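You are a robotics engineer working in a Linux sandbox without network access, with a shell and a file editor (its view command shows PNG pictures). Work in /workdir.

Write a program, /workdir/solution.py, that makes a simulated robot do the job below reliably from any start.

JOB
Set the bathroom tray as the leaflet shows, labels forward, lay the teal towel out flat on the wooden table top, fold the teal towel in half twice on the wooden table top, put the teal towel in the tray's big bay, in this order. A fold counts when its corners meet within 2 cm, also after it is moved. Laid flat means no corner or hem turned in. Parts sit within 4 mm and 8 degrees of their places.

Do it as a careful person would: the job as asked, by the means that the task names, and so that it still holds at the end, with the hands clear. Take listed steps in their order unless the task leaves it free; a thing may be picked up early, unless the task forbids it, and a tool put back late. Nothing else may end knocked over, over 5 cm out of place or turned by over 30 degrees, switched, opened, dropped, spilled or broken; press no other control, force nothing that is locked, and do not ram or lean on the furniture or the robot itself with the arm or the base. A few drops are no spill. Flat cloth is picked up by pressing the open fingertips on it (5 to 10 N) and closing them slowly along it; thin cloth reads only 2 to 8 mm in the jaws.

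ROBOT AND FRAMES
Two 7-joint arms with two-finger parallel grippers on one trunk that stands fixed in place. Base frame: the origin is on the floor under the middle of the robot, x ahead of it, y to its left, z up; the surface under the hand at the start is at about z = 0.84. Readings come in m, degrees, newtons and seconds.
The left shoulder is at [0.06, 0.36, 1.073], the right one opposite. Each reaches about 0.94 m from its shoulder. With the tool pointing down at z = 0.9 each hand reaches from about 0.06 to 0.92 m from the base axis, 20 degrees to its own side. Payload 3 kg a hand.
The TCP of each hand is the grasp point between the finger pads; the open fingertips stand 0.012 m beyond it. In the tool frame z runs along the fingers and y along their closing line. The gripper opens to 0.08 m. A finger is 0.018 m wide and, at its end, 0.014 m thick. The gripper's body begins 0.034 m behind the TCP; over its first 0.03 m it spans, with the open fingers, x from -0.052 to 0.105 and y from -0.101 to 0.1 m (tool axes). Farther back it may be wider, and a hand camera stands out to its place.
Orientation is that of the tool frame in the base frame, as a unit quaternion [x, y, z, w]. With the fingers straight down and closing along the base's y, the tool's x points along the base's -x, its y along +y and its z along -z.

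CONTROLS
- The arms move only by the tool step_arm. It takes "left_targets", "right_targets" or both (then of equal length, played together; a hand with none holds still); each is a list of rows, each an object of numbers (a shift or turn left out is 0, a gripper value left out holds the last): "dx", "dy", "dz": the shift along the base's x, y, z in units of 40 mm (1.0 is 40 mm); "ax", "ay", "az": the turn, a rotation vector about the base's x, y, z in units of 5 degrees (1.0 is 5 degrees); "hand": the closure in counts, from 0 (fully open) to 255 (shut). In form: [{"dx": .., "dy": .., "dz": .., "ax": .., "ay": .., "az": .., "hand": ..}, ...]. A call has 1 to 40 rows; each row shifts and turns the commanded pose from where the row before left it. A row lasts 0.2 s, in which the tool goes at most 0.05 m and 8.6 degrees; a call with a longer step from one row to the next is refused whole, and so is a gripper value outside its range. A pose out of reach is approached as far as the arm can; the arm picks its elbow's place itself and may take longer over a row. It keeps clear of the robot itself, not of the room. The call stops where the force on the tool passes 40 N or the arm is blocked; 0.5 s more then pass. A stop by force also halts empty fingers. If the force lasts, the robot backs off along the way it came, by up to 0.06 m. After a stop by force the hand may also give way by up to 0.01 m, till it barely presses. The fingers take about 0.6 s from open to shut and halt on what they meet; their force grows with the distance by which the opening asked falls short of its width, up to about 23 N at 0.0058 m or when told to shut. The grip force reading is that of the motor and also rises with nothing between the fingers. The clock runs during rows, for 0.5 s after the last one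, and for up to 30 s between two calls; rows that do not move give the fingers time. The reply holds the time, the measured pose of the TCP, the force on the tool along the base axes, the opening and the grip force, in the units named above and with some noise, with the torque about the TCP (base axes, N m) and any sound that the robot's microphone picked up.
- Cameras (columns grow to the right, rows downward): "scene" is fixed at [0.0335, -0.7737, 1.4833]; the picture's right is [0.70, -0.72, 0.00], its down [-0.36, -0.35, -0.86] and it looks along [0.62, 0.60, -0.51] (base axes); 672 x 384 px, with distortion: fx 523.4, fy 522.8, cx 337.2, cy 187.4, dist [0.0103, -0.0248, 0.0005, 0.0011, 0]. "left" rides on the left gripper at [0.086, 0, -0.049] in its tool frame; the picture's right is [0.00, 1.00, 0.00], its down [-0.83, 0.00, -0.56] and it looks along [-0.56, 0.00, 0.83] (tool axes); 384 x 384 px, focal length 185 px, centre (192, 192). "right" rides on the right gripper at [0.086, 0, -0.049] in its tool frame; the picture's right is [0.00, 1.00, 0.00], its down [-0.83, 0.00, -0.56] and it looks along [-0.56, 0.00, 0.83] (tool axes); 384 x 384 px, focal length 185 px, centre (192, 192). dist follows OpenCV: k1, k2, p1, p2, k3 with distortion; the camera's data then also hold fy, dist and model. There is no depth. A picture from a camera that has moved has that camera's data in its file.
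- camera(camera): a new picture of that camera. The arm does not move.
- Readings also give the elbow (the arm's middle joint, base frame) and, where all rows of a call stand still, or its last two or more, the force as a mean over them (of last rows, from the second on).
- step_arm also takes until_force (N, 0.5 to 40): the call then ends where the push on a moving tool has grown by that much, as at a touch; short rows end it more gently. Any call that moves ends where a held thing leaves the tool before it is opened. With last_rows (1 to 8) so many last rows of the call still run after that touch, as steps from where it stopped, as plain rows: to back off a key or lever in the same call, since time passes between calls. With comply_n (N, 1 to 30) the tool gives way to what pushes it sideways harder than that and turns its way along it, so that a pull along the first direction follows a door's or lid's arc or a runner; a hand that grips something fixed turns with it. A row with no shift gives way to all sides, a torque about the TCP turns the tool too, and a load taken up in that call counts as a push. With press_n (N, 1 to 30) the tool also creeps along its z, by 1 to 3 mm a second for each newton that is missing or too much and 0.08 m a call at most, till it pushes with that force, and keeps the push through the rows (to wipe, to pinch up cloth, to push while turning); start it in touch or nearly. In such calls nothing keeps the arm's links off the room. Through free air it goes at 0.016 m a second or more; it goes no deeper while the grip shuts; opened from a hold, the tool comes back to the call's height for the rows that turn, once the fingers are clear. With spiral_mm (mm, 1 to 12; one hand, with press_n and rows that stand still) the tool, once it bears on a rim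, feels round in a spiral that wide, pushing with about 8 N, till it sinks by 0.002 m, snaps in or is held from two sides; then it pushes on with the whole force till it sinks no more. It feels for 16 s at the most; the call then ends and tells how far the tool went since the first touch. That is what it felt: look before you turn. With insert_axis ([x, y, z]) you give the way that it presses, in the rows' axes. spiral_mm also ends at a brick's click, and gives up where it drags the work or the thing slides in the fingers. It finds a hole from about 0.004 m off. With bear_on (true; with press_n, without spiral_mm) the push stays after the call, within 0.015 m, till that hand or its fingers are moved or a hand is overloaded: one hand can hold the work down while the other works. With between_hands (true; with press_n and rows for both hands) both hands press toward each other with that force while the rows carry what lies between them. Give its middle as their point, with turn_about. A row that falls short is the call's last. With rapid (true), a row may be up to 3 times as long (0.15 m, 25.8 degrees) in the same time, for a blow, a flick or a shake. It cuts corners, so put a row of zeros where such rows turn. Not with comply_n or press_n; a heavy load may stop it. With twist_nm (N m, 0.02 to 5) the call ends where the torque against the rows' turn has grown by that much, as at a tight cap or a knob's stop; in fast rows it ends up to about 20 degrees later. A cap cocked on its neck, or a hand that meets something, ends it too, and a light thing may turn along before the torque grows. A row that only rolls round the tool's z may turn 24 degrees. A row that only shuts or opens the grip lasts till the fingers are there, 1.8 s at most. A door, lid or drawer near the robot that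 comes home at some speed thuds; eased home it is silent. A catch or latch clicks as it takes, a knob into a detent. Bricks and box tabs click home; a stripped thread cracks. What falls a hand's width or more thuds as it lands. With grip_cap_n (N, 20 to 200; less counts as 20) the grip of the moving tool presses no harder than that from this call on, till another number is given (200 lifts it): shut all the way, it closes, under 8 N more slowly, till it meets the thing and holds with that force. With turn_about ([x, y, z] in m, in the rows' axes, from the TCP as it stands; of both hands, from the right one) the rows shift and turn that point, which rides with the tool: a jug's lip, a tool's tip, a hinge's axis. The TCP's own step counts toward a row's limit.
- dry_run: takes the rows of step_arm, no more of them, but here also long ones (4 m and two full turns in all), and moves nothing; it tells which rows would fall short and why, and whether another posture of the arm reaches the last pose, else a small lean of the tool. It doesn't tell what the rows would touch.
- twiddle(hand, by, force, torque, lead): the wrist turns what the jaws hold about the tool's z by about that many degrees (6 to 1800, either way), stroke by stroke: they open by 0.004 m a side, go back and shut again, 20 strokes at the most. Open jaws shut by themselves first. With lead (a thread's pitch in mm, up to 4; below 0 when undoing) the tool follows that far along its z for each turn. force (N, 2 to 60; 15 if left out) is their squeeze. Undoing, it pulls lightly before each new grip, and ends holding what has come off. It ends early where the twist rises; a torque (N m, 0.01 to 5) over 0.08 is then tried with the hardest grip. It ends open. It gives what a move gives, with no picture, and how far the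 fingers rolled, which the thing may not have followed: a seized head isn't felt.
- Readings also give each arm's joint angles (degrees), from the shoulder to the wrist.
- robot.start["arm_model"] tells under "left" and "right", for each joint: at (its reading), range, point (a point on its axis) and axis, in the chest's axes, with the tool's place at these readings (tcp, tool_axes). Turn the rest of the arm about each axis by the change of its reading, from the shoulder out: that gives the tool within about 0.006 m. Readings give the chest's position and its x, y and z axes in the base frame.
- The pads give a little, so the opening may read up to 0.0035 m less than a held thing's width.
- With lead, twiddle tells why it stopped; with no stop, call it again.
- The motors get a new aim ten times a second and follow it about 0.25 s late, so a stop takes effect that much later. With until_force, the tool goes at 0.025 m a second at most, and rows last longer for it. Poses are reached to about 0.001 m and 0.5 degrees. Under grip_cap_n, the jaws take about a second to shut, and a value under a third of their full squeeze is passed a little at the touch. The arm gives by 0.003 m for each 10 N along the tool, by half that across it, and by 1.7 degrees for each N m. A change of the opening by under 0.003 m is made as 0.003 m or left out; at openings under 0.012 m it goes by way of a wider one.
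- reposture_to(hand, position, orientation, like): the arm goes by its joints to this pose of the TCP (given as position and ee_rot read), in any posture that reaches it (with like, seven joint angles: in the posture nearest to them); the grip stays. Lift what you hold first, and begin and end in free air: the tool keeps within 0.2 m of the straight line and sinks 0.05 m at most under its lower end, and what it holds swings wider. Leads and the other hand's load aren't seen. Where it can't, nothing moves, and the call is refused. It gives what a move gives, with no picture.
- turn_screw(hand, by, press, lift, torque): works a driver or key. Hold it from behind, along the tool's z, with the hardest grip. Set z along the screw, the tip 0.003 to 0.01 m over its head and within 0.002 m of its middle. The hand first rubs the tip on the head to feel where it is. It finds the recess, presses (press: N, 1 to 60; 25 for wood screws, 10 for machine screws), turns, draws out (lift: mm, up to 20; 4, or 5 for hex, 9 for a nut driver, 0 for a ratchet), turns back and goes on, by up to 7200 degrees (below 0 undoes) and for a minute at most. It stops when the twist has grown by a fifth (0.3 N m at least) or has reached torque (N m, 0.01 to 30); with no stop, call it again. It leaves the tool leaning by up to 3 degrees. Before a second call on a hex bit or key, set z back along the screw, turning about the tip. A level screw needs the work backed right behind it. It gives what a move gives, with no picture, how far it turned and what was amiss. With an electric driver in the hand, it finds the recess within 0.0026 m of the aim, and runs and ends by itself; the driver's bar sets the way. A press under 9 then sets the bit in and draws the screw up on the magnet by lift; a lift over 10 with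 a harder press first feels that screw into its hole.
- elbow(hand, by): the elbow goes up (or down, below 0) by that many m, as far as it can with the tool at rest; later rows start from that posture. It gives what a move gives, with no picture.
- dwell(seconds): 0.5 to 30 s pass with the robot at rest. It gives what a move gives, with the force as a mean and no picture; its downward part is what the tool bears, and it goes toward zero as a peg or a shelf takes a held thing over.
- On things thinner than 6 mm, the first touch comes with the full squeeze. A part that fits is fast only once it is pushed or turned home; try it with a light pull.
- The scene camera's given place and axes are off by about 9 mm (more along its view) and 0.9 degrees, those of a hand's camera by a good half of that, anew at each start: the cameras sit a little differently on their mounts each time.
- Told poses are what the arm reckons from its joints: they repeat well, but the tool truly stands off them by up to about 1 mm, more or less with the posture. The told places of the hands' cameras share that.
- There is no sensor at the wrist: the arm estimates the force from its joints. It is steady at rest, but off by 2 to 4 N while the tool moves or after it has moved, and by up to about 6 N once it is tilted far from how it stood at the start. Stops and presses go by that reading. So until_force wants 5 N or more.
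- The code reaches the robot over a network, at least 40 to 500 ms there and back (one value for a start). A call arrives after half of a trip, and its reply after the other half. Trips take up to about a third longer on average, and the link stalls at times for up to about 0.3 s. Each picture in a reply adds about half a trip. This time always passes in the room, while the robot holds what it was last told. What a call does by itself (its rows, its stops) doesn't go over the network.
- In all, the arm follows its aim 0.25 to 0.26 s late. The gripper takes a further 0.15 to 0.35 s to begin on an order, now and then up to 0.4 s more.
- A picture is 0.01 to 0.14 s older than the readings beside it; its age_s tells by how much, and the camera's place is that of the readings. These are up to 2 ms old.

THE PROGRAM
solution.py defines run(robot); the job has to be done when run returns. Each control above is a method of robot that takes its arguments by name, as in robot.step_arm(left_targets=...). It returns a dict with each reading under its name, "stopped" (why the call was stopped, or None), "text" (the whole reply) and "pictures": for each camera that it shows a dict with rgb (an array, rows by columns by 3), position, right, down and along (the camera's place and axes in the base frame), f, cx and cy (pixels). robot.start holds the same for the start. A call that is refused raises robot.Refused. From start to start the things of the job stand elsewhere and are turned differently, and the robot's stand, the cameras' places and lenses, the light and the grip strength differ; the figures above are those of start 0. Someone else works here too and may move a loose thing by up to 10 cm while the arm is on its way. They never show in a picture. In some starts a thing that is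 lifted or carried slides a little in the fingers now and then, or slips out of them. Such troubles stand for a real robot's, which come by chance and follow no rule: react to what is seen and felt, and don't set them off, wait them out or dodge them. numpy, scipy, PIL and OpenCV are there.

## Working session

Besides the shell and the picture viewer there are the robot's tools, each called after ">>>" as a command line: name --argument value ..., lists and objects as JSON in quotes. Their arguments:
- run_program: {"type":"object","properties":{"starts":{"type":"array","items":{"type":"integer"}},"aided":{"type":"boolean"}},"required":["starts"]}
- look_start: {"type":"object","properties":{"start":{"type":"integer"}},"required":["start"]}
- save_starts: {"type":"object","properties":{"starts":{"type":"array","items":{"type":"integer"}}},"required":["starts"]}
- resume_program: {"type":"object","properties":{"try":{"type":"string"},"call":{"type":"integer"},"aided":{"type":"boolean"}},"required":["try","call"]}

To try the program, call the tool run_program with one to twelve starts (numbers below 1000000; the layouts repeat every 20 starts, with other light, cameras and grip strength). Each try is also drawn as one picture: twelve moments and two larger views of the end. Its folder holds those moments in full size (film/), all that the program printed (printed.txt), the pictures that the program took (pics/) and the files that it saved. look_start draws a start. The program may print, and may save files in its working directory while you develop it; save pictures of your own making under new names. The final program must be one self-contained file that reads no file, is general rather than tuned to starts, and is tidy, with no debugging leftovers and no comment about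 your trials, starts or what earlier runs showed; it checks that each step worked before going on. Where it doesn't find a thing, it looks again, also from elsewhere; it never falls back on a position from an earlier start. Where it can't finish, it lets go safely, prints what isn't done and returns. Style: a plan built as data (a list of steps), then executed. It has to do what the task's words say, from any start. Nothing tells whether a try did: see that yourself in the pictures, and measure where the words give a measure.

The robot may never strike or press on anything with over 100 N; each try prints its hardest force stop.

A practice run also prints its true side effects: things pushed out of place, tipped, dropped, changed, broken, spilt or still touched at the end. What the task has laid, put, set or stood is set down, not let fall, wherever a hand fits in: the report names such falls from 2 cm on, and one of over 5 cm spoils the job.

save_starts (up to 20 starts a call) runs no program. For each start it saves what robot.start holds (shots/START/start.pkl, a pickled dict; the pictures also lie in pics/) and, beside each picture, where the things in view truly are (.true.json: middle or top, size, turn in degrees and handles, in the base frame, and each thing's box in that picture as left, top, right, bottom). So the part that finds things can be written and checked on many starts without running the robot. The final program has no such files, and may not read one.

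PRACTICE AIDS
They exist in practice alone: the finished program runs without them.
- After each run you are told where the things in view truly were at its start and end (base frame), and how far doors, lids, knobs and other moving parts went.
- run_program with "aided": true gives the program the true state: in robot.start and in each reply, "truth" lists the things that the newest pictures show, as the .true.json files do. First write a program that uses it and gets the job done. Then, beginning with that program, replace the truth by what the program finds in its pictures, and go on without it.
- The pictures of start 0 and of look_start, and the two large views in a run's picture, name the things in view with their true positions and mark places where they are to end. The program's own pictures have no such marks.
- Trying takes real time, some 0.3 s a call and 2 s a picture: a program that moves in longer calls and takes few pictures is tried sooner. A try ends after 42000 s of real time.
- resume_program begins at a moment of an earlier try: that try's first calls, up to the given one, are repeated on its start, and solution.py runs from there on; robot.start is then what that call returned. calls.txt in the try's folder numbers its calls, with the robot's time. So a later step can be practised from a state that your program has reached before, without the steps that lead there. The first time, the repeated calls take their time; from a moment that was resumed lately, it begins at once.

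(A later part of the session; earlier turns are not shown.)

```bash
cd /workdir; cat dev/find.py
```

```text
TRAY_OUTLINE = slab(0.28, 0.30, 0.008)
BAY_OUTLINE = slab(0.264, 0.192) + [0.0, -0.046]
TRAY_FLOOR, STRIP_TOP, TRAY_RIM = 0.006, 0.0275, 0.030
STRIP_Y = 0.0985
HOLES = ((0.110, 0.017), (0.068, 0.017), (0.026, 0.017), (-0.028, 0.028))
CAP, LABEL_BAND, LABEL_HALF_ARC = disc(0.011), (0.0303, 0.0677), 68
BOTTLE_TINTS = {"orange": (0.6, -1.0), "green": (-1.2, -0.4), "pink": (1.8, 0.8)}
RIM_WEIGHT = {"orange": 0.5, "green": 0.7, "pink": 0.7, "blue": 0.5, "yellow": 1.5, "white": 0.5}
PAD_SIDE, PAD_TIP = 0.0091, 0.0092


@dataclass(frozen=True, eq=False)
class Part:
    """A part of the set. A bottle's turn is the way that its label faces."""
    name: str
    kind: str
    colour: str
    size: tuple  # length, width and height
    face: float  # the height at which its top edge shows
    grip: float  # the height of the TCP over its foot when it is held
    seat: tuple  # its place in the tray's frame, as the leaflet shows it
    sink: float  # how deep it goes into its seat

    @property
    def outline(self):
        return disc(self.size[0] / 2) if self.kind != "bar" else slab(*self.size[:2], 0.007)

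    @property
    def height(self):
        return self.size[2]

    @property
    def is_tall(self):
        return self.height > 0.05

    @property
    def top(self):
        """The height of the middle of its upper side."""
        return 0.0105 if self is DISH else self.height

    @property
    def held(self):
        """Its width between the fingers."""
        return 0.022 if self.kind == "bottle" else self.size[1]

    @property
    def opening(self):
        return self.held + (0.018 if self.is_tall else 0.014)

    def offsets(self, step):
        """The yaws against its turn at which the fingers can close on it."""
        return range(0, 360, 180 if self.kind == "bar" else step)

    def solids(self, place, lowest=0.0):
        levels = [((self.outline, lowest), (self.outline, self.height))]
        if self.kind == "bottle":
            levels = [((self.outline, lowest), (self.outline, 0.071), (CAP, 0.077)), ((CAP, 0.077), (CAP, self.face))]
        return [placed(solid(*level), place) for level in levels]

    def marks(self, view, place, hidden):
        """Points on those of the part's edges that show well in this view, and their normals in the picture."""
        def ring(outline, z):
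            return view.outline([placed(solid((outline, z)), place)], 2.5)

        def only(mark, keep):
            return mark[0][keep], mark[1][keep]

        tops = {"bottle": CAP, "cup": disc(0.0232), "bar": slab(self.size[0] - 0.0012, self.size[1] - 0.001, 0.007)}
        marks = [ring(tops.get(self.kind, self.outline), self.face)]
        if self.kind in ("bottle", "cup"):
            wall = view.outline(self.solids(place), 2.5)
            marks.append(only(wall, np.abs(local(wall[0], place)[:, 2] - 0.0595) < 0.0345))
        for z in LABEL_BAND if self.kind == "bottle" else ():
            arc = ring(self.outline, z)
            marks.append(only(arc, local(arc[0], place)[:, :2] @ unit(local(view.origin, place)[0, :2]) > 0.006))
        points, normals = (np.vstack(both) for both in zip(*marks))
        return only((points, normals), view.sample(hidden, view.pixels(points)[None])[0] < 0.5)

    def coat(self, view, place):
        """The pixels that show the part's outside."""
        covered = view.mask(*self.solids(place))
        if self.kind == "cup" and local(view.origin, place)[0, 2] > self.height:
            covered &= ~view.mask(placed(solid((disc(0.0232), self.height)), place))
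        return covered

    def colour_in(self, view):
        """How surely each pixel shows this part, with its label or its inside."""
        own = view.colour(self.colour)
        if self.kind == "bottle":
            return np.maximum(own, view.colour("label"))
        if self.kind == "cup":
            blobs = cv2.morphologyEx(np.uint8(own > 0.4), cv2.MORPH_CLOSE, np.ones((5, 5)))
            for blob in cv2.findContours(blobs, cv2.RETR_EXTERNAL, cv2.CHAIN_APPROX_SIMPLE)[0]:
                cv2.fillConvexPoly(blobs, cv2.convexHull(blob), 1)
            return np.maximum(own, cv2.erode(blobs, np.ones((3, 3))))
        return own


ORANGE, GREEN, PINK = (
    Part(f"{colour} bottle", "bottle", colour, (0.032, 0.032, 0.096), 0.095, 0.092, (x, STRIP_Y, TRAY_FLOOR, 180.0), 0.0215)
    for colour, (x, _) in zip(("orange", "green", "pink"), HOLES))
DISH = Part("soap dish", "bar", "white", (0.072, 0.046, 0.020), 0.020, 0.0212, (-0.1038, STRIP_Y, 0.0225, 90.0), 0.005)
SOAP = Part("soap", "bar", "yellow", (0.052, 0.030, 0.020), 0.0178, 0.0232, (-0.1038, STRIP_Y, 0.033, 90.0), 0.0095)
MUG = Part("mug", "cup", "blue", (0.054, 0.054, 0.082), 0.082, 0.076, (HOLES[3][0], STRIP_Y, TRAY_FLOOR, 0.0), 0.0215)
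COVER = Part("mug cover", "lid", "white", (0.060, 0.060, 0.016), 0.016, 0.016, (HOLES[3][0], STRIP_Y, 0.076, 0.0), 0.012)
PARTS = (ORANGE, GREEN, PINK, MUG, SOAP, DISH, COVER)


def local(points, place):
    """The points in the frame of a thing that stands at this place."""
    points = np.atleast_2d(points) - place[:3]
    return placed(points @ leaning(place[4:]) if is_askew(place) else points, (0.0, 0.0, 0.0, -place[3]))


def depth_inside(outline, xy):
    """How far the point lies inside the outline; negative outside."""
    return cv2.pointPolygonTest(np.float32(outline * 1000), (xy[0] * 1000.0, xy[1] * 1000.0), True) / 1000


class Chart:
    """A grid over a level patch of the room, for looking at pictures as from straight above."""

    def __init__(self, low, high, cell):
        self.low, self.cell = np.array(low, float), cell
        self.xy = np.stack(np.meshgrid(*(np.arange(a, b, cell) for a, b in zip(low, high)), indexing="ij"), -1)

    def of(self, view, image, z):
        return view.sample(image, view.pixels(np.dstack([self.xy, np.full(self.xy.shape[:2], z)])))

    def place(self, index):
        return self.low + np.asarray(index) * self.cell

    def mask(self, outline):
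        covered = np.zeros(self.xy.shape[:2], np.uint8)
        cv2.fillPoly(covered, [np.round((outline - self.low)[:, ::-1] / self.cell * 16).astype(np.int32)], 1, shift=4)
        return covered > 0


def spot_tray(view):
    """The tray's rough place, or None: a brown frame of its size with dark holes along one side."""
    chart, stencil = Chart((0.1, -0.6), (1.0, 0.6), 0.003), Chart((-0.225, -0.225), (0.226, 0.226), 0.003)
    brown = np.nan_to_num(chart.of(view, view.colour("brown"), TABLE + STRIP_TOP), nan=0.4)
    scores = []
    for turn in range(-44, 45, 4):
        inner, frame, outer = (stencil.mask(turned(slab(0.28 + k, 0.30 + k), turn)) for k in (-0.04, 0.0, 0.03))
        template = (frame & ~inner) / (frame & ~inner).sum() - (outer & ~frame) / (outer & ~frame).sum()
        match = cv2.filter2D(brown, -1, template.astype(np.float32), borderType=cv2.BORDER_CONSTANT)
        scores.append((match.max(), *chart.place(np.unravel_index(match.argmax(), match.shape)), TABLE, turn))
    return np.array(max(scores)[1:]) if max(scores)[0] > 0.45 else None


def pad_marks(view):
    """Points on the outer edges and tips of the dark finger pads, and their normals in the picture."""
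    half, spread = view.opening / 2, np.linspace(0.0, 1.0, 6)
    side = np.c_[np.full(6, 0.009), np.full(6, half + PAD_SIDE), 0.007 - 0.010 * spread]
    tip = np.c_[np.full(6, 0.009), half + 0.002 + 0.005 * spread, np.full(6, PAD_TIP)]
    points = np.vstack([side, side * [1, -1, 1], tip, tip * [1, -1, 1]])
    return view.tcp + points @ view.tool.T, np.repeat([[1.0, 0.0], [-1.0, 0.0], [0.0, -1.0], [0.0, -1.0]], 6, 0)


def fit_tray(views, tray, mount=None, reaches=(20, 12, 6, 4, 3, 2)):
    """Fits the tray's place to its edges, and the camera's mount too if a guess of it is given.

    Returns the place, the mount and the share of the holes' rims that was met."""
    rims = [solid((disc(radius) + [x, STRIP_Y], STRIP_TOP)) for x, radius in HOLES]
    frame = solid((TRAY_OUTLINE, 0.001), (TRAY_OUTLINE, TRAY_RIM - 0.002))
    x = np.r_[tray[0], tray[1], tray[3], 0.0, 0.0, [] if mount is None else mount]
    scale = np.r_[0.001, 0.001, 0.3, 1.0, 1.0, [0.001] * 3, [0.003] * 3][:len(x)]
    darks = [-np.log(view.rgb[..., 1] + 15.0) for view in views]
    images = [(np.where(view.free & (view.colour("white", "blue", "pink", "green") < 0.3), dark, np.nan), view.colour("brown"))
              for view, dark in zip(views, darks)]

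    def adopt(x):
        for view in views if mount is not None else ():
            view.set_mount(x[5:])
        return np.array([x[0], x[1], TABLE, x[2]])

    def errors(x):
        place = adopt(x)
        gaps = [np.sum((view.pixels(points if kind == "pad" else placed(points, place)) - found) * normals, 1)
                + {"rim": x[3], "frame": x[4], "pad": x[3]}[kind] for view, kind, points, normals, found, _ in marks]
        return np.concatenate([gap * mark[5] for gap, mark in zip(gaps, marks)] + [x[3:] / scale[3:] / 5])

    for reach in reaches:
        place, marks, in_sight = adopt(x), [], 0
        for view, dark, (rim_image, frame_image) in zip(views, darks, images):
            shapes = [("frame", frame_image, min(1.0, reach / 14) ** 2, view.outline([placed(frame, place)], 5.0))]
            if reach <= 6:
                shapes += [("rim", rim_image, 1.0, view.outline([placed(rim, place)], 2.0)) for rim in rims]
            if reach <= 4 and mount is not None:
                shapes.append(("pad", np.maximum(dark, -4.3), 1.0, pad_marks(view)))
            for kind, image, weight, (points, normals) in shapes:
                found, fall, seen = view.edges(image, points, normals, 2 * reach if kind == "pad" else reach)
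                clear = fall > 0.12
                in_sight += seen.sum() * (kind == "rim")
                marks.append((view, kind, (points if kind == "pad" else local(points, place))[clear], normals[clear],
                              found[clear], math.sqrt(weight) * np.minimum(fall[clear] / 0.4, 1.0)))
        x = optimize.least_squares(errors, x, loss="cauchy", f_scale=reach / 6, x_scale=scale, max_nfev=15).x
    on_rim = np.concatenate([np.full(len(mark[2]), mark[1] == "rim") for mark in marks])
    met = np.sum(np.abs(errors(x)[:len(on_rim)][on_rim]) < 0.5)
    return adopt(x), x[5:], met / max(in_sight, 60)


def spot_part(views, part, chart, base, hidden):
    """The likeliest few rough places of the part on the chart.

    For each view, hidden marks the pixels that other things take up."""
    size = np.abs(part.outline).max() + 0.02
    size -= size % chart.cell
    stencil = Chart((-size, -size), (size + 1e-4, size + 1e-4), chart.cell)
    top = CAP if part.kind == "bottle" else part.outline
    levels = [(top, 1.0), (part.outline, 0.75), (part.outline, 0.4)] if part.is_tall else [(top, 1.0)]
    images = [[np.where(mask, np.nan, image) for image in (view.colour(part.colour), part.colour_in(view))]
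              for view, mask in zip(views, hidden)]

    def layer(which, share):
        seen = np.array([chart.of(view, image[which], base + share * part.height) for view, image in zip(views, images)])
        return (np.nansum(seen, 0) + 0.003) / (np.isfinite(seen).sum(0) + 0.01)

    def mean_over(image, mask):
        return cv2.filter2D(np.float32(image), -1, np.float32(mask / mask.sum()))

    layers = [layer(int(part.kind == "cup" or share < 0.7), share) for _, share in levels]
    turns, matches = range(0, 180, 10) if part.kind == "bar" else [0], []
    for turn in turns:
        match = np.mean([mean_over(image, stencil.mask(turned(outline, turn)))
                         for image, (outline, _) in zip(layers, levels)], 0)
        if len(levels) == 1:
            inside = stencil.mask(turned(top, turn))
            match -= mean_over(layers[0], ndimage.binary_dilation(inside, iterations=round(0.008 / chart.cell)) & ~inside)
        matches.append(match)
    best, places = np.max(matches, 0), []
    while len(places) < 4 and best.max() > 0.3:
        index = np.unravel_index(best.argmax(), best.shape)
        places.append(np.r_[chart.place(index), base, turns[np.argmax([match[index] for match in matches])]])
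        best[np.linalg.norm(chart.xy - places[-1][:2], axis=2) < 0.018] = 0.0
    return places


def likeness(views, part, place, hidden):
    """How well the part's silhouette at this place sets its colour off from what is around it, from 0 to 1."""
    sums = np.zeros((3, 2))
    for view, mask in zip(views, hidden):
        whole, inside = (view.mask(*part.solids(place, lowest)) for lowest in (0.0, 0.3 * part.height))
        around = ndimage.binary_dilation(whole, iterations=6) & ~ndimage.binary_dilation(whole, iterations=1)
        own, cap = view.colour(part.colour), view.mask(part.solids(place)[-1])
        for k, (zone, image) in enumerate(((inside, part.colour_in(view)), (cap, own), (around, own))):
            values = image[zone & view.free & ~mask]
            sums[k] += values.sum(), len(values)
    inside, cap, around = sums[:, 0] / (sums[:, 1] + (30, 10, 10))
    return (min(inside, 1.5 * cap) if part.kind == "bottle" else inside) - around


class Template:
    """The edges by which a part at about this place is known in these views: sharp ones, and the rim of its colour."""

    def __init__(self, views, part, place, hidden, lowest=0.0):
        self.sharp = [(view, *part.marks(view, place, mask)) for view, mask in zip(views, hidden)]
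        self.rims = [(view, *view.outline(part.solids(place, lowest), 2.5), np.where(mask, np.nan, part.colour_in(view)))
                     for view, mask in zip(views, hidden)]

    def scores(self, moved):
        """How sharp the edges are, and how well the colour's rim is met, for each of the ways in which the points are moved."""
        sharp, rim = [], []
        for view, points, normals in self.sharp:
            if len(points):
                pixels = view.pixels(moved(points))
                slope = sum(view.sample(view.slopes[k], pixels) * normals[:, k, None] for k in (0, 1))
                sharp.append(np.nan_to_num(np.sqrt(np.linalg.norm(slope, axis=2) + 0.05), nan=0.4))
        for view, points, normals, colour in self.rims:
            pixels = view.pixels(moved(points))
            rim.append(np.nan_to_num(view.sample(colour, pixels - 1.5 * normals) - view.sample(colour, pixels + 1.5 * normals), nan=0.2))
        rim = np.hstack(rim)
        sharp = np.hstack([np.zeros((len(rim), 5)), *sharp])
        return sharp.mean(1), rim.mean(1)


def grid(*ticks):
    return np.stack(np.meshgrid(*ticks, indexing="ij"), -1).reshape(-1, len(ticks))


def fit_part(views, part, place, hidden, window=0.012):
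    """Shifts and turns the part to where its edges best meet those of the pictures; also tells how sharp they are."""
    place = place.copy()
    for step, count in ((0.001, round(window / 0.001)), (0.0005, 3), (0.0002, 3)):
        ticks = np.arange(-count, count + 1) * step
        shifts, template = grid(ticks, ticks, [0.0]), Template(views, part, place, hidden, 0.25 * part.height)
        options = []
        for turn in np.arange(-3, 4) * step * 2000 if part.kind == "bar" else [0.0]:
            sharp, rim = template.scores(lambda points: placed(points - place[:3], (*place[:3], turn)) + shifts[:, None])
            score = sharp + RIM_WEIGHT[part.colour] * rim - 2e-4 * np.linalg.norm(shifts, axis=1) - 1e-7 * abs(turn)
            options.append((score.max(), sharp[score.argmax()], *shifts[score.argmax()], turn))
        place += max(options)[2:]
    return place, max(options)[1]


def climb(score, place, part, scales):
    """Shifts the part and turns it about its middle, in ever smaller steps, while its score rises."""
    steps, best = np.diag([0.001, 0.001, 0.001, 2.0 * (part.kind == "bar"), 2.0, 2.0]), score(place)
    middle = np.array([[0.0, 0.0, part.height / 2]])
    for scale, step in itertools.product(scales, np.vstack([steps, -steps])):
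        while True:
            moved = place + scale * step
            moved[:3] += scale * step[:3] + (placed(middle, place) - placed(middle, moved))[0]
            if np.linalg.norm(moved[4:]) > 105.0 or (value := score(moved)) <= best:
                break
            place, best = moved, value
    return best, tuple(place)


def sunk(part, place):
    """How deep the part would reach into the table."""
    return max(TABLE - np.vstack(part.solids(place))[:, 2].min(), 0.0)


def spot_askew(views, part, chart, hidden):
    """The few places and leans at which the part's silhouettes best cover its colour."""
    own = [np.where(mask, np.nan, view.colour(part.colour)) for view, mask in zip(views, hidden)]
    coats = [np.maximum(image, part.colour_in(view)) if part.kind == "bottle" else image for view, image in zip(views, own)]
    gains = [np.nan_to_num(2.0 * coat - 1.0) / (part.size[0] * max(part.size[1:]) * len(views)) for coat in coats]
    heights = TABLE + np.arange(0.012, 0.055, 0.008)
    layers = [np.mean([np.nan_to_num(chart.of(view, image, z), nan=0.3) for view, image in zip(views, own)], 0) for z in heights]
    body, found = ndimage.gaussian_filter(layers, (0, 5, 5)), []

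    def cover(place):
        areas = [gain[part.coat(view, place)].sum() * (np.linalg.norm(view.origin - middle) / view.focal) ** 2 for view, gain in zip(views, gains)]
        return sum(areas) - 30 * sunk(part, place)

    while len(found) < 3 and body.max() > 0.3:
        level, *index = np.unravel_index(body.argmax(), body.shape)
        middle = np.r_[chart.place(index), heights[level]]
        body[:, np.linalg.norm(chart.xy - middle[:2], axis=2) < 0.07] = 0.0
        starts = [np.r_[middle - leaning(tilt * towards(angle))[:, 2] * part.height / 2, 1.5 * angle, tilt * towards(angle)]
                  for tilt in ((45.0, 88.0) if part.is_tall else (25.0,)) for angle in range(0, 360, 45)]
        found.append(np.array(max(climb(cover, start, part, (8, 4, 2, 1)) for start in starts)[1]))
    return found


def fit_askew(views, part, place, hidden):
    """Like fit_part, for a part that may lean or lie any way."""
    for scales in ((2, 1, 1), (1, 0.5, 0.5)):
        template, origin = Template(views, part, place, hidden), place

        def scores(moved):
            return np.ravel(template.scores(lambda points: placed(local(points, origin), moved)[None]))

        place = np.array(climb(lambda moved: scores(moved) @ (1.0, RIM_WEIGHT[part.colour]) - 30 * sunk(part, moved), place, part, scales)[1])
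    return place, scores(place)[0]


def label_band(view, part, place, hidden):
    """For each degree round the bottle: how squarely the camera sees it, how much it looks like paper, and its tint."""
    outward = disc(1.0, 360)
    wall = np.array([np.c_[place[:2] + 0.016 * outward, np.full(360, place[2] + z)]
                     for z in np.linspace(LABEL_BAND[0] + 0.004, LABEL_BAND[1] - 0.005, 12)])
    sight = view.origin - wall[6]
    layers = np.dstack([view.colour("label") - view.colour(part.colour), view.tones[..., :2] @ BOTTLE_TINTS[part.colour]])
    band = view.sample(np.where(hidden[..., None], np.nan, layers), view.pixels(wall))
    seen = np.isfinite(band).all(2)
    paper, tint = (np.where(seen[..., None], band, 0.0).sum(0) / np.maximum(seen.sum(0), 1)[:, None]).T
    facing = np.sum(sight[:, :2] * outward, 1) / np.linalg.norm(sight, axis=1)
    return np.maximum(facing - 0.2, 0.0) / np.linalg.norm(sight, axis=1) * (seen.sum(0) >= 8), paper, tint


def label_heading(views, part, place, hidden):
    """The way that the bottle's label faces, and whether an upright edge of it was seen squarely."""
    angles = np.arange(360.0)
    bands = [label_band(view, part, fit_part([view], part, place, [mask], 0.003)[0], mask) for view, mask in zip(views, hidden)]
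    votes = sum(weight * (paper - 0.15) for weight, paper, _ in bands)
    match = np.sign(LABEL_HALF_ARC - np.abs(wrap(angles[:, None] - angles))) @ votes
    rough = heading(disc(1.0, 360)[match >= match.max() - 0.02 * np.abs(votes).sum()].sum(0))
    edges = {-1: [], 1: []}
    for (weight, _, tint), side in itertools.product(bands, edges):
        step = side * sum(np.roll(tint, -k) - np.roll(tint, k) for k in range(1, 11)) / 10
        weight = np.minimum(np.roll(weight, 10), np.roll(weight, -10))
        offset = wrap(angles - rough - side * LABEL_HALF_ARC)
        best = np.argmax(ndimage.gaussian_filter1d(step * (weight > 0.05), 2.0, mode="wrap") * (np.abs(offset) <= 25))
        if step[best] > 0.2 and weight[best] > 0.3 and abs(offset[best]) < 25:
            edges[side].append((offset[best], weight[best] ** 2))
    offsets = [np.average([o for o, _ in seen], weights=[w for _, w in seen]) for seen in edges.values() if seen]
    return (rough + np.mean(offsets), True) if offsets else (rough, False)
```

```bash
cd /workdir; sed -n 1,290p dev/tray.py
```

```text
REST = {"left": pose((0.34, 0.50), 1.18, -10.0), "right": pose((0.34, -0.50), 1.18, 10.0)}
LOOK_DOWN = (-34.0, 0.0)
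# From where each camera looks at the tray: the TCP's place in the tray's frame, its height and its yaw.
TRAY_VIEWS = {"left": (((-0.04, 0.0), 1.08, 0.0), ((0.0, 0.03), 1.10, -100.0), ((0.03, -0.06), 1.10, -185.0)),
              "right": (((-0.03, -0.05), 1.09, 10.0), ((0.02, -0.06), 1.10, 130.0), ((-0.05, 0.05), 1.04, 80.0))}
# The yaws and heights from which the left camera faces the two edges of a label that is turned forward.
LABEL_VIEWS = ((65.0, 1.0), (-60.0, 1.08))
CARRY_GAP = 0.013
ASKEW_DOUBT = 0.12
RIGHTING_PITCHES = (0, 20, -20, 45, -45, -60, 68)
NUDGES = np.vstack([disc(0.0023, 6), turned(disc(0.004, 6), 30.0), disc(0.0048, 6)])


class Eyes:
    """Takes pictures with the hands' cameras and keeps what is known of the errors of their mounts."""

    def __init__(self, arms):
        self.arms = arms
        self.mounts = {}

    def look(self, hand):
        picture = self.arms.call("camera", camera=hand)["pictures"][hand]
        return View(picture, self.arms.now[hand + "_position"], self.arms.axes(hand), self.arms.width(hand),
                    self.mounts.get(hand, np.zeros(6)))


@dataclass
class Hold:
    """A pose in which a hand holds a part, with the room that it takes and the loose parts that are in its way."""
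    pose: np.ndarray
    sweep: np.ndarray
    blockers: list
    cost: float

    @property
    def burden(self):
        return self.cost + 3.0 * len(self.blockers)


@dataclass
class Transfer:
    """How a hand takes a part at one place and sets it down at another."""
    hand: str
    part: Part
    goal: np.ndarray
    take: Hold
    put: Hold
    cost: float
    slides: bool = False

    @property
    def blockers(self):
        return [part for part in PARTS if part in self.take.blockers + self.put.blockers]


def backed(p, distance=None):
    """The pose, drawn back along the fingers; by default till they are clear of what they held."""
    if distance is None:
        distance = 0.04 if np.linalg.norm(p[4:]) > 10.0 else 0.075
    return shifted(p, *(-tool_axes(p)[:, 2] * distance))


def leaned_with(hand, p, place):
    """The pose of a hand that holds an upright part, when the part lies askew at this place instead."""
    turn = leaning(place[4:])
    return pose_of(place[:3] + turn @ (p[:3] - place[:3]), turn @ tool_axes(p), easy_yaw(hand, place, p[3]))


def part_block(part, place):
    if is_askew(place):
        frame = np.r_[place[:3], heading(place[4:])]
        corners = local(np.vstack(part.solids(place)), frame)
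        low, size = corners.min(0), np.ptp(corners, axis=0)
        return block((*placed(np.array([low + size * (0.5, 0.5, 0.0)]), frame)[0], frame[3]), size, 0.005)
    return block(place, part.size, 0.005 if part.kind == "bar" else part.size[0] / 2)


class TraySetter:
    """Finds the tray and the parts, and sets each part into its seat."""

    def __init__(self, arms, eyes):
        self.arms, self.eyes = arms, eyes
        self.tray = self.first_tray = None
        self.places = {}
        self.unsure = set()
        self.busy = "right"
        self.way_back = []
        self.checked = False

    # What is where

    def on_tray(self, place):
        return np.r_[placed(np.array([place[:3]], float), self.tray)[0], place[3] + self.tray[3]]

    def seat(self, part):
        return self.on_tray(part.seat)

    def is_on_strip(self, place):
        return local(place[:3], self.tray)[0, 1] > 0.06

    def ground(self, xy):
        return TABLE + TRAY_FLOOR * (depth_inside(TRAY_OUTLINE, local(np.r_[xy[:2], 0.0], self.tray)[0]) > 0.0)

    def floor_under(self, part, xy):
        return self.seat(part)[2] if np.linalg.norm(xy[:2] - self.seat(part)[:2]) < 0.012 else self.ground(xy)

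    def knows_all(self):
        return len(self.places) == len(PARTS)

    def is_seated(self, part, closely=False):
        """Whether the part sits as the job asks; or closely, with room left for errors of sight."""
        if is_askew(self.places[part]):
            return False
        error = self.places[part] - self.seat(part)
        turn = {"bottle": wrap(error[3]), "bar": wrap(error[3], 180.0)}.get(part.kind, 0.0)
        if closely:
            return np.linalg.norm(error[:3]) < (0.003 if part is SOAP else 0.0045) and abs(turn) <= 4.5
        return np.linalg.norm(error[:3]) < (0.004 if part is SOAP else 0.0055) and abs(turn) <= 7.0

    def blocks(self, without=(), tray=True):
        if self.tray is None:
            return []
        blocks = [block((*placed(np.array([at]), self.first_tray)[0], self.first_tray[3]), size, rounding)
                  for at, size, rounding in KEEP_OUT]
        blocks += [block(self.on_tray((*at, 0.0)), size) for at, size in TRAY_BLOCKS if tray]
        return blocks + [part_block(part, place) for part, place in self.places.items() if part not in without]

    def hidden(self, views, part, place=None):
        """For each view, the pixels of the other parts that may hide this one or be taken for it."""
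        def matters(view, other, there):
            if place is None or other.colour == part.colour:
                return True
            nearer = np.linalg.norm((there - view.origin[[0, 1, 2, 2]])[:2]) < np.linalg.norm(place[:2] - view.origin[:2])
            return there[2] > place[2] + 0.002 or nearer and there[2] + other.height > place[2] + 0.4 * part.height + 0.015

        return [view.mask(*(corners for other, there in self.places.items() if other is not part and matters(view, other, there)
                            for corners in other.solids(there))) for view in views]

    def fits(self, views, part, places, window):
        """For each rough place: the part's likeness there, the sharpness of its edges, its fitted place and what hides it."""
        for place in places:
            place = np.r_[place[:2], self.floor_under(part, place), place[3]]
            hidden = self.hidden(views, part, place)
            place, sharpness = fit_part(views, part, place, hidden, window)
            yield likeness(views, part, place, hidden), sharpness, place, hidden

    def adopt(self, views, part, fits, turn=None):
        """Takes the best fit for the part's place, if it is good enough. A label that is not seen keeps the given turn."""
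        fits = [fit for fit in fits if fit[0] > 0.4 and fit[0] + fit[1] > 1.35]
        if not fits:
            return False
        place, hidden = max(fits, key=lambda fit: fit[0] + fit[1])[2:]
        if is_askew(place) and part.kind != "bar":
            place[3] = heading(place[4:])
        elif part.kind == "bottle":
            facing, seen = label_heading(views, part, place, hidden)
            place[3] = facing if seen or turn is None else turn
            for hole in map(self.seat, (ORANGE, GREEN, PINK)):
                if np.linalg.norm(place[:2] - hole[:2]) < 0.008:
                    place[:2] = hole[:2]
        self.places[part] = place
        return True

    def locate(self, views, part, near, window=0.003):
        """Looks for the part within a window round this place; tells whether it was found."""
        return self.adopt(views, part, self.fits(views, part, [near], window), near[3])

    def search(self, views, part, last):
        """Looks for the part all over and where it last was, and askew too if it may have fallen; tells whether it was found."""
        chart, hidden = Chart(self.tray[:2] + (-0.19, -0.42), self.tray[:2] + (0.26, 0.2), 0.002), self.hidden(views, part)
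        fits = list(self.fits(views, part, spot_part(views, part, chart, TABLE + 0.003, hidden), 0.012))
        if last is not None:
            fits += self.fits(views, part, [last], 0.003)
        if last is not None or all(like < 0.6 for like, *_ in fits):
            for place in spot_askew(views, part, chart, hidden):
                place, sharpness = fit_askew(views, part, place, hidden)
                if np.linalg.norm(place[4:]) > 12.0 or place[2] - self.floor_under(part, place) > 0.012:
                    fits.append((likeness(views, part, place, hidden), sharpness - ASKEW_DOUBT, place, hidden))
        return self.adopt(views, part, fits)

    def confirm(self, hand, part):
        """Looks for the part at its known place, from where the hand is."""
        from_above = np.linalg.norm(self.arms.pose(hand)[4:]) < 15.0
        return self.locate([self.eyes.look(hand)], part, self.places[part], 0.012 if from_above else 0.003)

    # Moving about

    def use(self, hand):
        """Gets the other hand out of the way."""
        self.rest(other_than(hand))
        self.busy = hand

    def rest(self, hand):
        if self.arms.miss(hand, REST[hand])[0] > 0.01:
            self.go(hand, REST[hand], 0.08)
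        self.arms.straighten(hand)

    def park(self):
        for hand in (self.busy, other_than(self.busy)):
            self.rest(hand)

    def go(self, hand, goal, opening):
        way = route(hand, self.arms.pose(hand), goal, hand_points(max(opening, self.arms.width(hand))), self.blocks())
        if way is None:
            raise Setback(f"the {hand} hand has no free way")
        self.arms.travel({hand: way}, opening=opening, rest=1)
        self.arms.check(hand, goal)

    def view_tray(self, hand):
        """Pictures of the tray from several sides; they give its place and the error of this camera's mount."""
        self.use(hand)
        views, known = [], self.tray
        if hand == "left":
            for xy in ((0.50, 0.06), (0.50, -0.15), (0.50, 0.27)):
                self.go(hand, in_reach(hand, pose(xy if self.tray is None else self.tray[:2] - (0.0, 0.05), 1.17, 0.0, LOOK_DOWN)), 0.08)
                views = [self.eyes.look(hand)]
                tray = spot_tray(views[0])
                if tray is not None:
                    break
            else:
                raise Setback("the tray was not found")
            self.tray = tray
            self.first_tray = tray if self.first_tray is None else self.first_tray
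        for xy, z, yaw in TRAY_VIEWS[hand]:
            at = self.on_tray((*xy, 0.0, yaw))
            self.go(hand, in_reach(hand, pose(at, z, at[3])), 0.08)
            views.append(self.eyes.look(hand))
        if hand in self.eyes.mounts:
            tray = fit_tray(views, self.tray)[0]
            moved = np.linalg.norm((tray - known)[:2]) > 0.002 or abs(tray[3] - known[3]) > 0.8
            self.tray = tray if moved else known
            return views
        tray, mount, met = fit_tray(views, self.tray, np.zeros(6))
        if met < 0.6:
            raise Setback("the tray's holes were not made out")
        self.tray, self.eyes.mounts[hand] = tray, mount
        if np.linalg.norm(tray[:2] - self.first_tray[:2]) < 0.02:
            self.first_tray = tray
        return views

    def survey(self):
        """Finds the tray and all the parts; those that stood on the tray are first sought where it has taken them."""
        before = self.tray
        views, known = self.view_tray("left"), self.places
        for place in known.values():
            on_tray = local(place[:3], before)[0]
            if depth_inside(TRAY_OUTLINE, on_tray) > 0.0:
                place[:4] = self.on_tray((*on_tray, place[3] - before[3]))
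        covered = [part for part, top in ((DISH, SOAP), (MUG, COVER)) if top in known and self.is_seated(top)]
        self.places = {part: known[part] for part in covered}
        try:
            for part in PARTS:
                if part in known and part not in (*covered, *self.unsure):
                    self.locate(views, part, known[part])
            for part in PARTS:
                if part not in self.places and not self.search(views, part, known.get(part)):
                    raise Setback(f"the {part.name} was not found")
        finally:
            self.places = known | self.places
        self.unsure = {part for part, place in self.places.items() if is_askew(place)}

    # Planning

    def holds(self, hand, part, place, pitch, offsets, on_top=False):
        """The holds on the part at this place, by their yaw against its turn; on its top, the fingers are shut."""
        under = [other for other, there in self.places.items() if np.linalg.norm(there[:2] - place[:2]) < 0.01]
        loose = [other for other in self.places if other not in (part, *under) and not self.is_on_strip(self.places[other])]
        fixed = self.blocks((part, *loose, *under), tray=not self.is_on_strip(place) or pitch != 0 or is_askew(place))
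        points, found = hand_points(0.0) if on_top else hand_points(part.held, part.opening), {}
        z = place[2] + (part.top + FINGERTIP if on_top else part.grip)
        for offset in offsets:
            yaw = easy_yaw(hand, place, place[3] + offset)
            p = pose(place[:2] - 0.004 * int(pitch / 41) * towards(yaw), z, yaw, pitch * towards(yaw))
            if is_askew(place):
                p = leaned_with(hand, p, place)
            way = [p, (p + backed(p)) / 2, backed(p), shifted(p, dz=0.034)]
            if np.linalg.norm(p[4:]) > 72.0 or not all(reachable(hand, q) for q in way):
                continue
            sweep = np.vstack([q[:3] + points @ tool_axes(q).T for q in way])
            if sweep[:, 2].min() < self.ground(p) + 0.001:
                continue
            rooms = {other: clearance(sweep, [part_block(other, self.places[other])]) for other in loose}
            blockers = [other for other in loose if rooms[other] < 0.004]
            room = min([clearance(sweep, fixed)] + [rooms[other] for other in loose if other not in blockers])
            if room >= 0.003:
                bend, turn = wrist_angles(hand, p)
                strain = abs(turn + 45.0) / 400 + max(abs(turn + 45.0) - 135.0, 0.0) / 20 + max(24.0 - bend, 0.0) / 12
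                lean = np.linalg.norm(p[4:]) / 60 + 4.0 * abs(tool_axes(p)[2, 1])
```

```bash
cd /workdir; sed -n 291,543p dev/tray.py
```

```text
                found[offset] = Hold(p, sweep, blockers, 4e4 * max(0.012 - room, 0.0) ** 2 + strain + lean)
        return found

    def plan(self, part, goal, hands, pitches=(0,), any_turn=False):
        """The best transfer of the part to the goal, or None."""
        place, options = self.places[part], []
        for (rank, hand), pitch in itertools.product(enumerate(hands), pitches):
            takes = self.holds(hand, part, place, pitch, part.offsets(15))
            puts = self.holds(hand, part, goal, pitch, part.offsets(15) if takes else ())
            for (offset, take), (other, put) in itertools.product(takes.items(), puts.items()):
                turn = put.pose[3] - take.pose[3]
                cost = take.cost + put.cost + 1.0 * rank + 3.0 * len({*take.blockers, *put.blockers})
                cost += (abs(turn) + abs(take.pose[3] - self.arms.pose(hand)[3])) / 300
                if part.kind == "bottle":
                    cost += abs(abs(wrap(offset - 180)) - 45) / 120 + abs(wrap(other - offset)) / 10
                if any_turn or part.kind != "bottle" or other == offset:
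                    options.append(Transfer(hand, part, goal if is_askew(place) else np.r_[goal[:3], place[3] + turn], take, put, cost))
        return min(options, key=lambda option: option.cost, default=None)

    def onward(self, part):
        """The transfer that takes the part toward its seat.

        The scale leaves no room over the far holes: a bottle goes into the near hole first, and on with the hand leaning."""
        if part.kind != "bottle":
            return self.plan(part, self.seat(part), ("right", "left"))
        place, near_hole = self.places[part], self.seat(PINK)
        pitches = (0, 25, 35, 40, 45, 50) if self.is_on_strip(place) else (0,)
        if self.is_on_strip(place) and abs(wrap(place[3] - near_hole[3])) < 20.0:
            transfer = self.plan(part, self.seat(part), HANDS, pitches)
            if transfer:
                return transfer
        if any(other is not part and np.linalg.norm(there[:2] - near_hole[:2]) < 0.01 for other, there in self.places.items()):
            raise Setback(f"the {part.name} cannot be brought to its hole any more")
        return self.plan(part, near_hole, HANDS, pitches, any_turn=True)

    def aside(self, part, needs=()):
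        """A transfer of the part to a spot in or beside the bay where it is clear of the first need, and of the others if it can be."""
        others = [part_block(other, there) for other, there in self.places.items() if other is not part]
        spots = []
        for x, y in itertools.product(np.linspace(-0.09, 0.09, 7), (-0.19, *np.linspace(-0.10, 0.01, 5))):
            spot = self.on_tray((x, y, TRAY_FLOOR * (y > -0.15), part.seat[3]))
            rooms = [min(clearance(hold.sweep, [part_block(part, spot)]) for hold in (need.take, need.put)) for need in needs]
            elbow_room = clearance(placed(solid((part.outline, 0.01), (part.outline / 3, 0.01)), spot), others)
            if all(room >= 0.012 for room in rooms[:1]) and elbow_room >= 0.008:
                cost = 2.0 * sum(room < 0.012 for room in rooms) + 2.5 * (y < -0.15) - 80 * elbow_room
                spots.append((cost + 4 * np.linalg.norm(spot[:2] - self.places[part][:2]), x, y, spot))
        hands = sorted(HANDS, key=lambda hand: hand != self.busy)
        pitches, count = (RIGHTING_PITCHES, 10) if is_askew(self.places[part]) else ((0,), 6)
        options = [(cost + transfer.cost, k, transfer) for k, (cost, _, _, spot) in enumerate(sorted(spots)[:count])
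                   if (transfer := self.plan(part, spot, hands, pitches, any_turn=True))]
        return min(options)[2] if options else None

    def lay_out(self, part):
        """A transfer of a tall part that has tipped to the open table, where it lies with room to be stood up, or None."""
        others, options = self.blocks([part]), []
        for x, angle in itertools.product((-0.05, 0.0, 0.05) if part.is_tall else (), (0.0, 180.0)):
            foot = np.r_[(x, -0.205) + part.height / 2 * towards(angle), part.size[0] / 2, angle]
            goal = np.r_[self.on_tray(foot), 90.0 * towards(self.tray[3] + angle)]
            if clearance(np.vstack(part.solids(goal)), others) >= 0.012:
                options.append(self.plan(part, goal, HANDS, (-90, -70, 70, 90), any_turn=True))
        return min(filter(None, options), key=lambda option: option.cost, default=None)

    def slide(self, part):
        """A slide under shut fingertips that frees a flat or tipped part from beside a wall, or None."""
        place, options, blocks = self.places[part], [], self.blocks([part])
        if part.is_tall and not is_askew(place):
            return None
        hand = min(HANDS, key=lambda hand: hand != self.busy)
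        body = placed(solid(*((part.outline, z) for z in np.linspace(0.002, min(part.height, 0.075), 5))), place)
        rise = part.size[0] / 2 if part.is_tall else part.top - part.height / 2
        under_tips = np.r_[placed(np.array([[0.0, 0.0, part.height / 2]]), place)[0] + (0.0, 0.0, rise - part.top), place[3]]
        takes = self.holds(hand, part, under_tips, 0, range(0, 360, 30), on_top=True)
        for distance, angle in itertools.product((0.015, 0.03, 0.045), range(0, 360, 45)):
            shift = np.r_[distance * towards(self.tray[3] + angle), 0.0, 0.0]
            if clearance(body + shift[:3] / 2, blocks) < 0.001 or clearance(body + shift[:3], blocks) < 0.002:
                continue
            goal = np.r_[place[:4] + shift, place[4:]] if part.is_tall else np.r_[place[:2] + shift[:2], self.ground(place), place[3]]
            gain = min((grip.burden + 20 * distance for pitch in ((-90, 90) if part.is_tall else (0,))
                        for grip in self.holds(hand, part, goal, pitch, part.offsets(180 if part.is_tall else 45)).values()),
                       default=30.0 - 100 * distance)
            for offset, put in self.holds(hand, part, under_tips + shift, 0, takes, on_top=True).items():
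                options.append(Transfer(hand, part, goal, takes[offset], put, takes[offset].burden + put.burden + gain, slides=True))
        return min(options, key=lambda option: option.cost, default=None)

    def unblocked(self, transfer, later):
        """The transfer, or the one that first takes out of its way what is in it; None if that cannot be done."""
        for _ in range(3):
            if transfer is None or not transfer.blockers:
                return transfer
            blocker = transfer.blockers[0]
            transfer = self.aside(blocker, [transfer, *later]) or self.slide(blocker)
        return None

    def next_transfer(self, part):
        """What to move next so that the part gets into its seat: what has tipped, the part itself, or what is in the way."""
        tipped = [other for other in PARTS if is_askew(self.places[other])]
        later = [transfer for other in (DISH, SOAP)
                 if not (other in (part, *tipped) or self.is_seated(other)) and (transfer := self.onward(other))]
        part, means = (tipped[0], (self.aside, self.lay_out, self.slide)) if tipped else (part, (self.onward, self.aside, self.slide))
        for plan in means:
            if transfer := self.unblocked(plan(part), later):
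                return transfer
        raise Setback(f"no grip on the {part.name} was found")

    def way(self, transfer, take, put):
        """The poses by which the part, held at the first pose, comes to just over the second, or None."""
        part, place = transfer.part, self.places[transfer.part]
        start, over = (shifted(p, *(placed(np.array([[0.0, 0.0, part.sink * self.is_on_strip(at)]]), at)[0] - at[:3] + (0.0, 0.0, CARRY_GAP)))
                       for p, at in ((take, place), (put, transfer.goal)))
        if self.is_on_strip(place) and self.is_on_strip(transfer.goal):
            return [start, over]
        load = placed(solid(*((part.outline[::2], z) for z in (0.0, min(part.height, 0.07)))), place) - take[:3]
        stops = np.array([self.on_tray((x, y, 0.0, 0.0))[:2] for x in np.linspace(-0.135, 0.135, 7) for y in (0.08, 0.02, -0.045, -0.11)])
        points, blocks = np.vstack([hand_points(part.held), load @ tool_axes(take)]), self.blocks([part])
        if is_askew(place):
            load, blocks = None, [*blocks, block(self.on_tray((0.0, 0.0, -0.1, 0.0)), (2.0, 2.0, 0.1 + TRAY_FLOOR))]
        way = route(transfer.hand, start, shifted(over, dz=0.004), points, blocks, load, stops)
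        return way and [start, *way, over]

    # Doing

    def approach(self, wanted):
        """Brings a hand over what is to be moved next and makes sure of its place from there."""
        transfer, surveyed = self.next_transfer(wanted), False
        for _ in range(6):
            hand, part = transfer.hand, transfer.part
            if hand not in self.eyes.mounts:
                self.view_tray(hand)
            self.use(hand)
            self.go(hand, backed(transfer.take.pose), part.opening)
            if is_askew(self.places[part]):
                return transfer
            lost = not (self.confirm(hand, part) or surveyed)
            if lost:
                surveyed = True
                self.survey()
            before, transfer = transfer, self.next_transfer(wanted)
            change = transfer.take.pose - before.take.pose
            if not lost and (transfer.hand, transfer.part) == (hand, part) and np.linalg.norm(change[:3]) < 0.012 and np.abs(change[3:]).max() < 35:
                return transfer
        raise Setback(f"the place of the {wanted.name} stays in doubt")

    def take(self, transfer):
        hand, part, at = transfer.hand, transfer.part, transfer.take.pose
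        self.arms.move({hand: [backed(at, 0.04), backed(at, 0.028)]}, step=0.03)
        if self.arms.touch({hand: at}, 8):
            raise Setback(f"the fingers met something at the {part.name}")
        self.arms.grip([hand], [(part.opening + 2 * part.held) / 3, 0.0])
        if abs(self.arms.width(hand) - part.held) > 0.005:
            raise Setback(f"the {part.name} is not in the fingers")

    def carry(self, transfer):
        """Takes the part to just over its goal and returns the pose at which it will stand there."""
        hand, part, held_at = transfer.hand, transfer.part, self.arms.pose(transfer.hand)
        error = held_at - transfer.take.pose
        put = shifted(transfer.put.pose, *(error[:2] @ towards(held_at[3]) * towards(transfer.put.pose[3])), error[2])
        way = self.way(transfer, held_at, put)
        if way is None:
            raise Setback(f"the {part.name} has no free way")
        self.way_back = [held_at, *way]
        self.arms.move({hand: way}, step=0.03, rest=1)
        self.arms.check(hand, way[-1])
        return put

    def drag(self, transfer):
        """Slides the part along under the shut fingertips."""
        hand, at = transfer.hand, transfer.take.pose
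        self.arms.move({hand: shifted(at, dz=0.016)}, step=0.03, opening=0.0, rest=2)
        self.arms.touch({hand: shifted(at, dz=-0.005)}, 6)
        self.arms.move({hand: self.arms.pose(hand) + transfer.put.pose - at}, step=0.005, press_n=6)
        self.places[transfer.part] = transfer.goal
        self.arms.move({hand: backed(transfer.put.pose)}, step=0.03)
        self.arms.grip([hand], transfer.part.opening)

    def lower(self, hand, put, start):
        """Lowers the part from so high over the pose till it touches, and tells how high that was."""
        here = self.arms.pose(hand)
        self.arms.move({hand: [shifted(here, dz=put[2] + start - here[2]), shifted(put, dz=start)]}, step=0.012)
        self.arms.touch({hand: shifted(put, dz=-0.002)}, 6)
        return self.arms.pose(hand)[2] - put[2]

    def set_down(self, transfer, put):
        """Sets the part down. Where it meets the rim of its seat, it is tried a little to each side in turn."""
        hand, part = transfer.hand, transfer.part
        sink = part.sink * self.is_on_strip(transfer.goal)
        heights, nudges = [self.lower(hand, put, sink + CARRY_GAP)], iter(NUDGES)
        start = heights[0] + 0.004 + sink * (sink < 0.015)
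        while sink and min(heights) > 0.6 * sink and np.ptp(heights) < 0.6 * sink:
            nudge = next(nudges, None)
            if nudge is None:
                raise Setback(f"the {part.name} does not go into its place")
            heights.append(self.lower(hand, shifted(put, *nudge), start))
        if heights[-1] > heights[0]:
            self.lower(hand, put, start)
        self.arms.grip([hand], [part.held + 0.004, part.opening])
        self.places[part], self.way_back = transfer.goal, []
        self.arms.move({hand: backed(self.arms.pose(hand))}, step=0.03, rest=1)

    def inspect(self, hand, part):
        """Tells whether the part is found where it was set down."""
        place, views = self.places[part], []
        if part.kind != "bottle" or not self.is_on_strip(place):
            return self.confirm(hand, part)
        self.use("left")
        for yaw, z in sorted(LABEL_VIEWS, key=lambda view: abs(view[0] - self.arms.pose("left")[3])):
            yaw += self.tray[3]
            self.go("left", in_reach("left", pose(place[:2] - 0.05 * towards(yaw), z, yaw)), 0.08)
            views.append(self.eyes.look("left"))
        return self.locate(views, part, place)

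    def let_go(self):
        """After a setback: puts back what the hand still holds and draws the hand clear."""
        hand, way, self.way_back = self.busy, self.way_back, []
        if way and self.arms.width(hand) > 0.015:
            nearest = np.argmin([self.arms.miss(hand, p)[0] for p in way[1:]]) + 1
            self.arms.move({hand: way[nearest:0:-1]}, step=0.02)
            self.arms.touch({hand: way[0]}, 6)
        self.arms.grip([hand], min(max(self.arms.width(hand) + 0.012, 0.036), 0.08))
        if self.arms.pose(hand)[2] < 0.99:
            self.arms.move({hand: backed(self.arms.pose(hand))}, step=0.02, rest=1)

    def recover(self):
        self.let_go()
        self.survey()

    def set(self, part):
        """Sets the part into its seat."""
        for _ in range(8):
            if self.is_seated(part, closely=True):
                return
            transfer = self.approach(part)
            all_upright = not self.unsure
            self.unsure.add(transfer.part)
            if transfer.slides:
                self.drag(transfer)
            else:
                self.take(transfer)
                self.set_down(transfer, self.carry(transfer))
            if all_upright and self.inspect(transfer.hand, transfer.part):
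                self.unsure.clear()
            else:
                self.survey()

    def check(self, parts):
        """Looks the tray over, sets again what has left its seat and parks the hands."""
        self.survey()
        for part in parts:
            if not self.is_seated(part):
                self.set(part)
        if "right" not in self.eyes.mounts:
            self.view_tray("right")
        self.park()
        self.checked = all(map(self.is_seated, parts))
```

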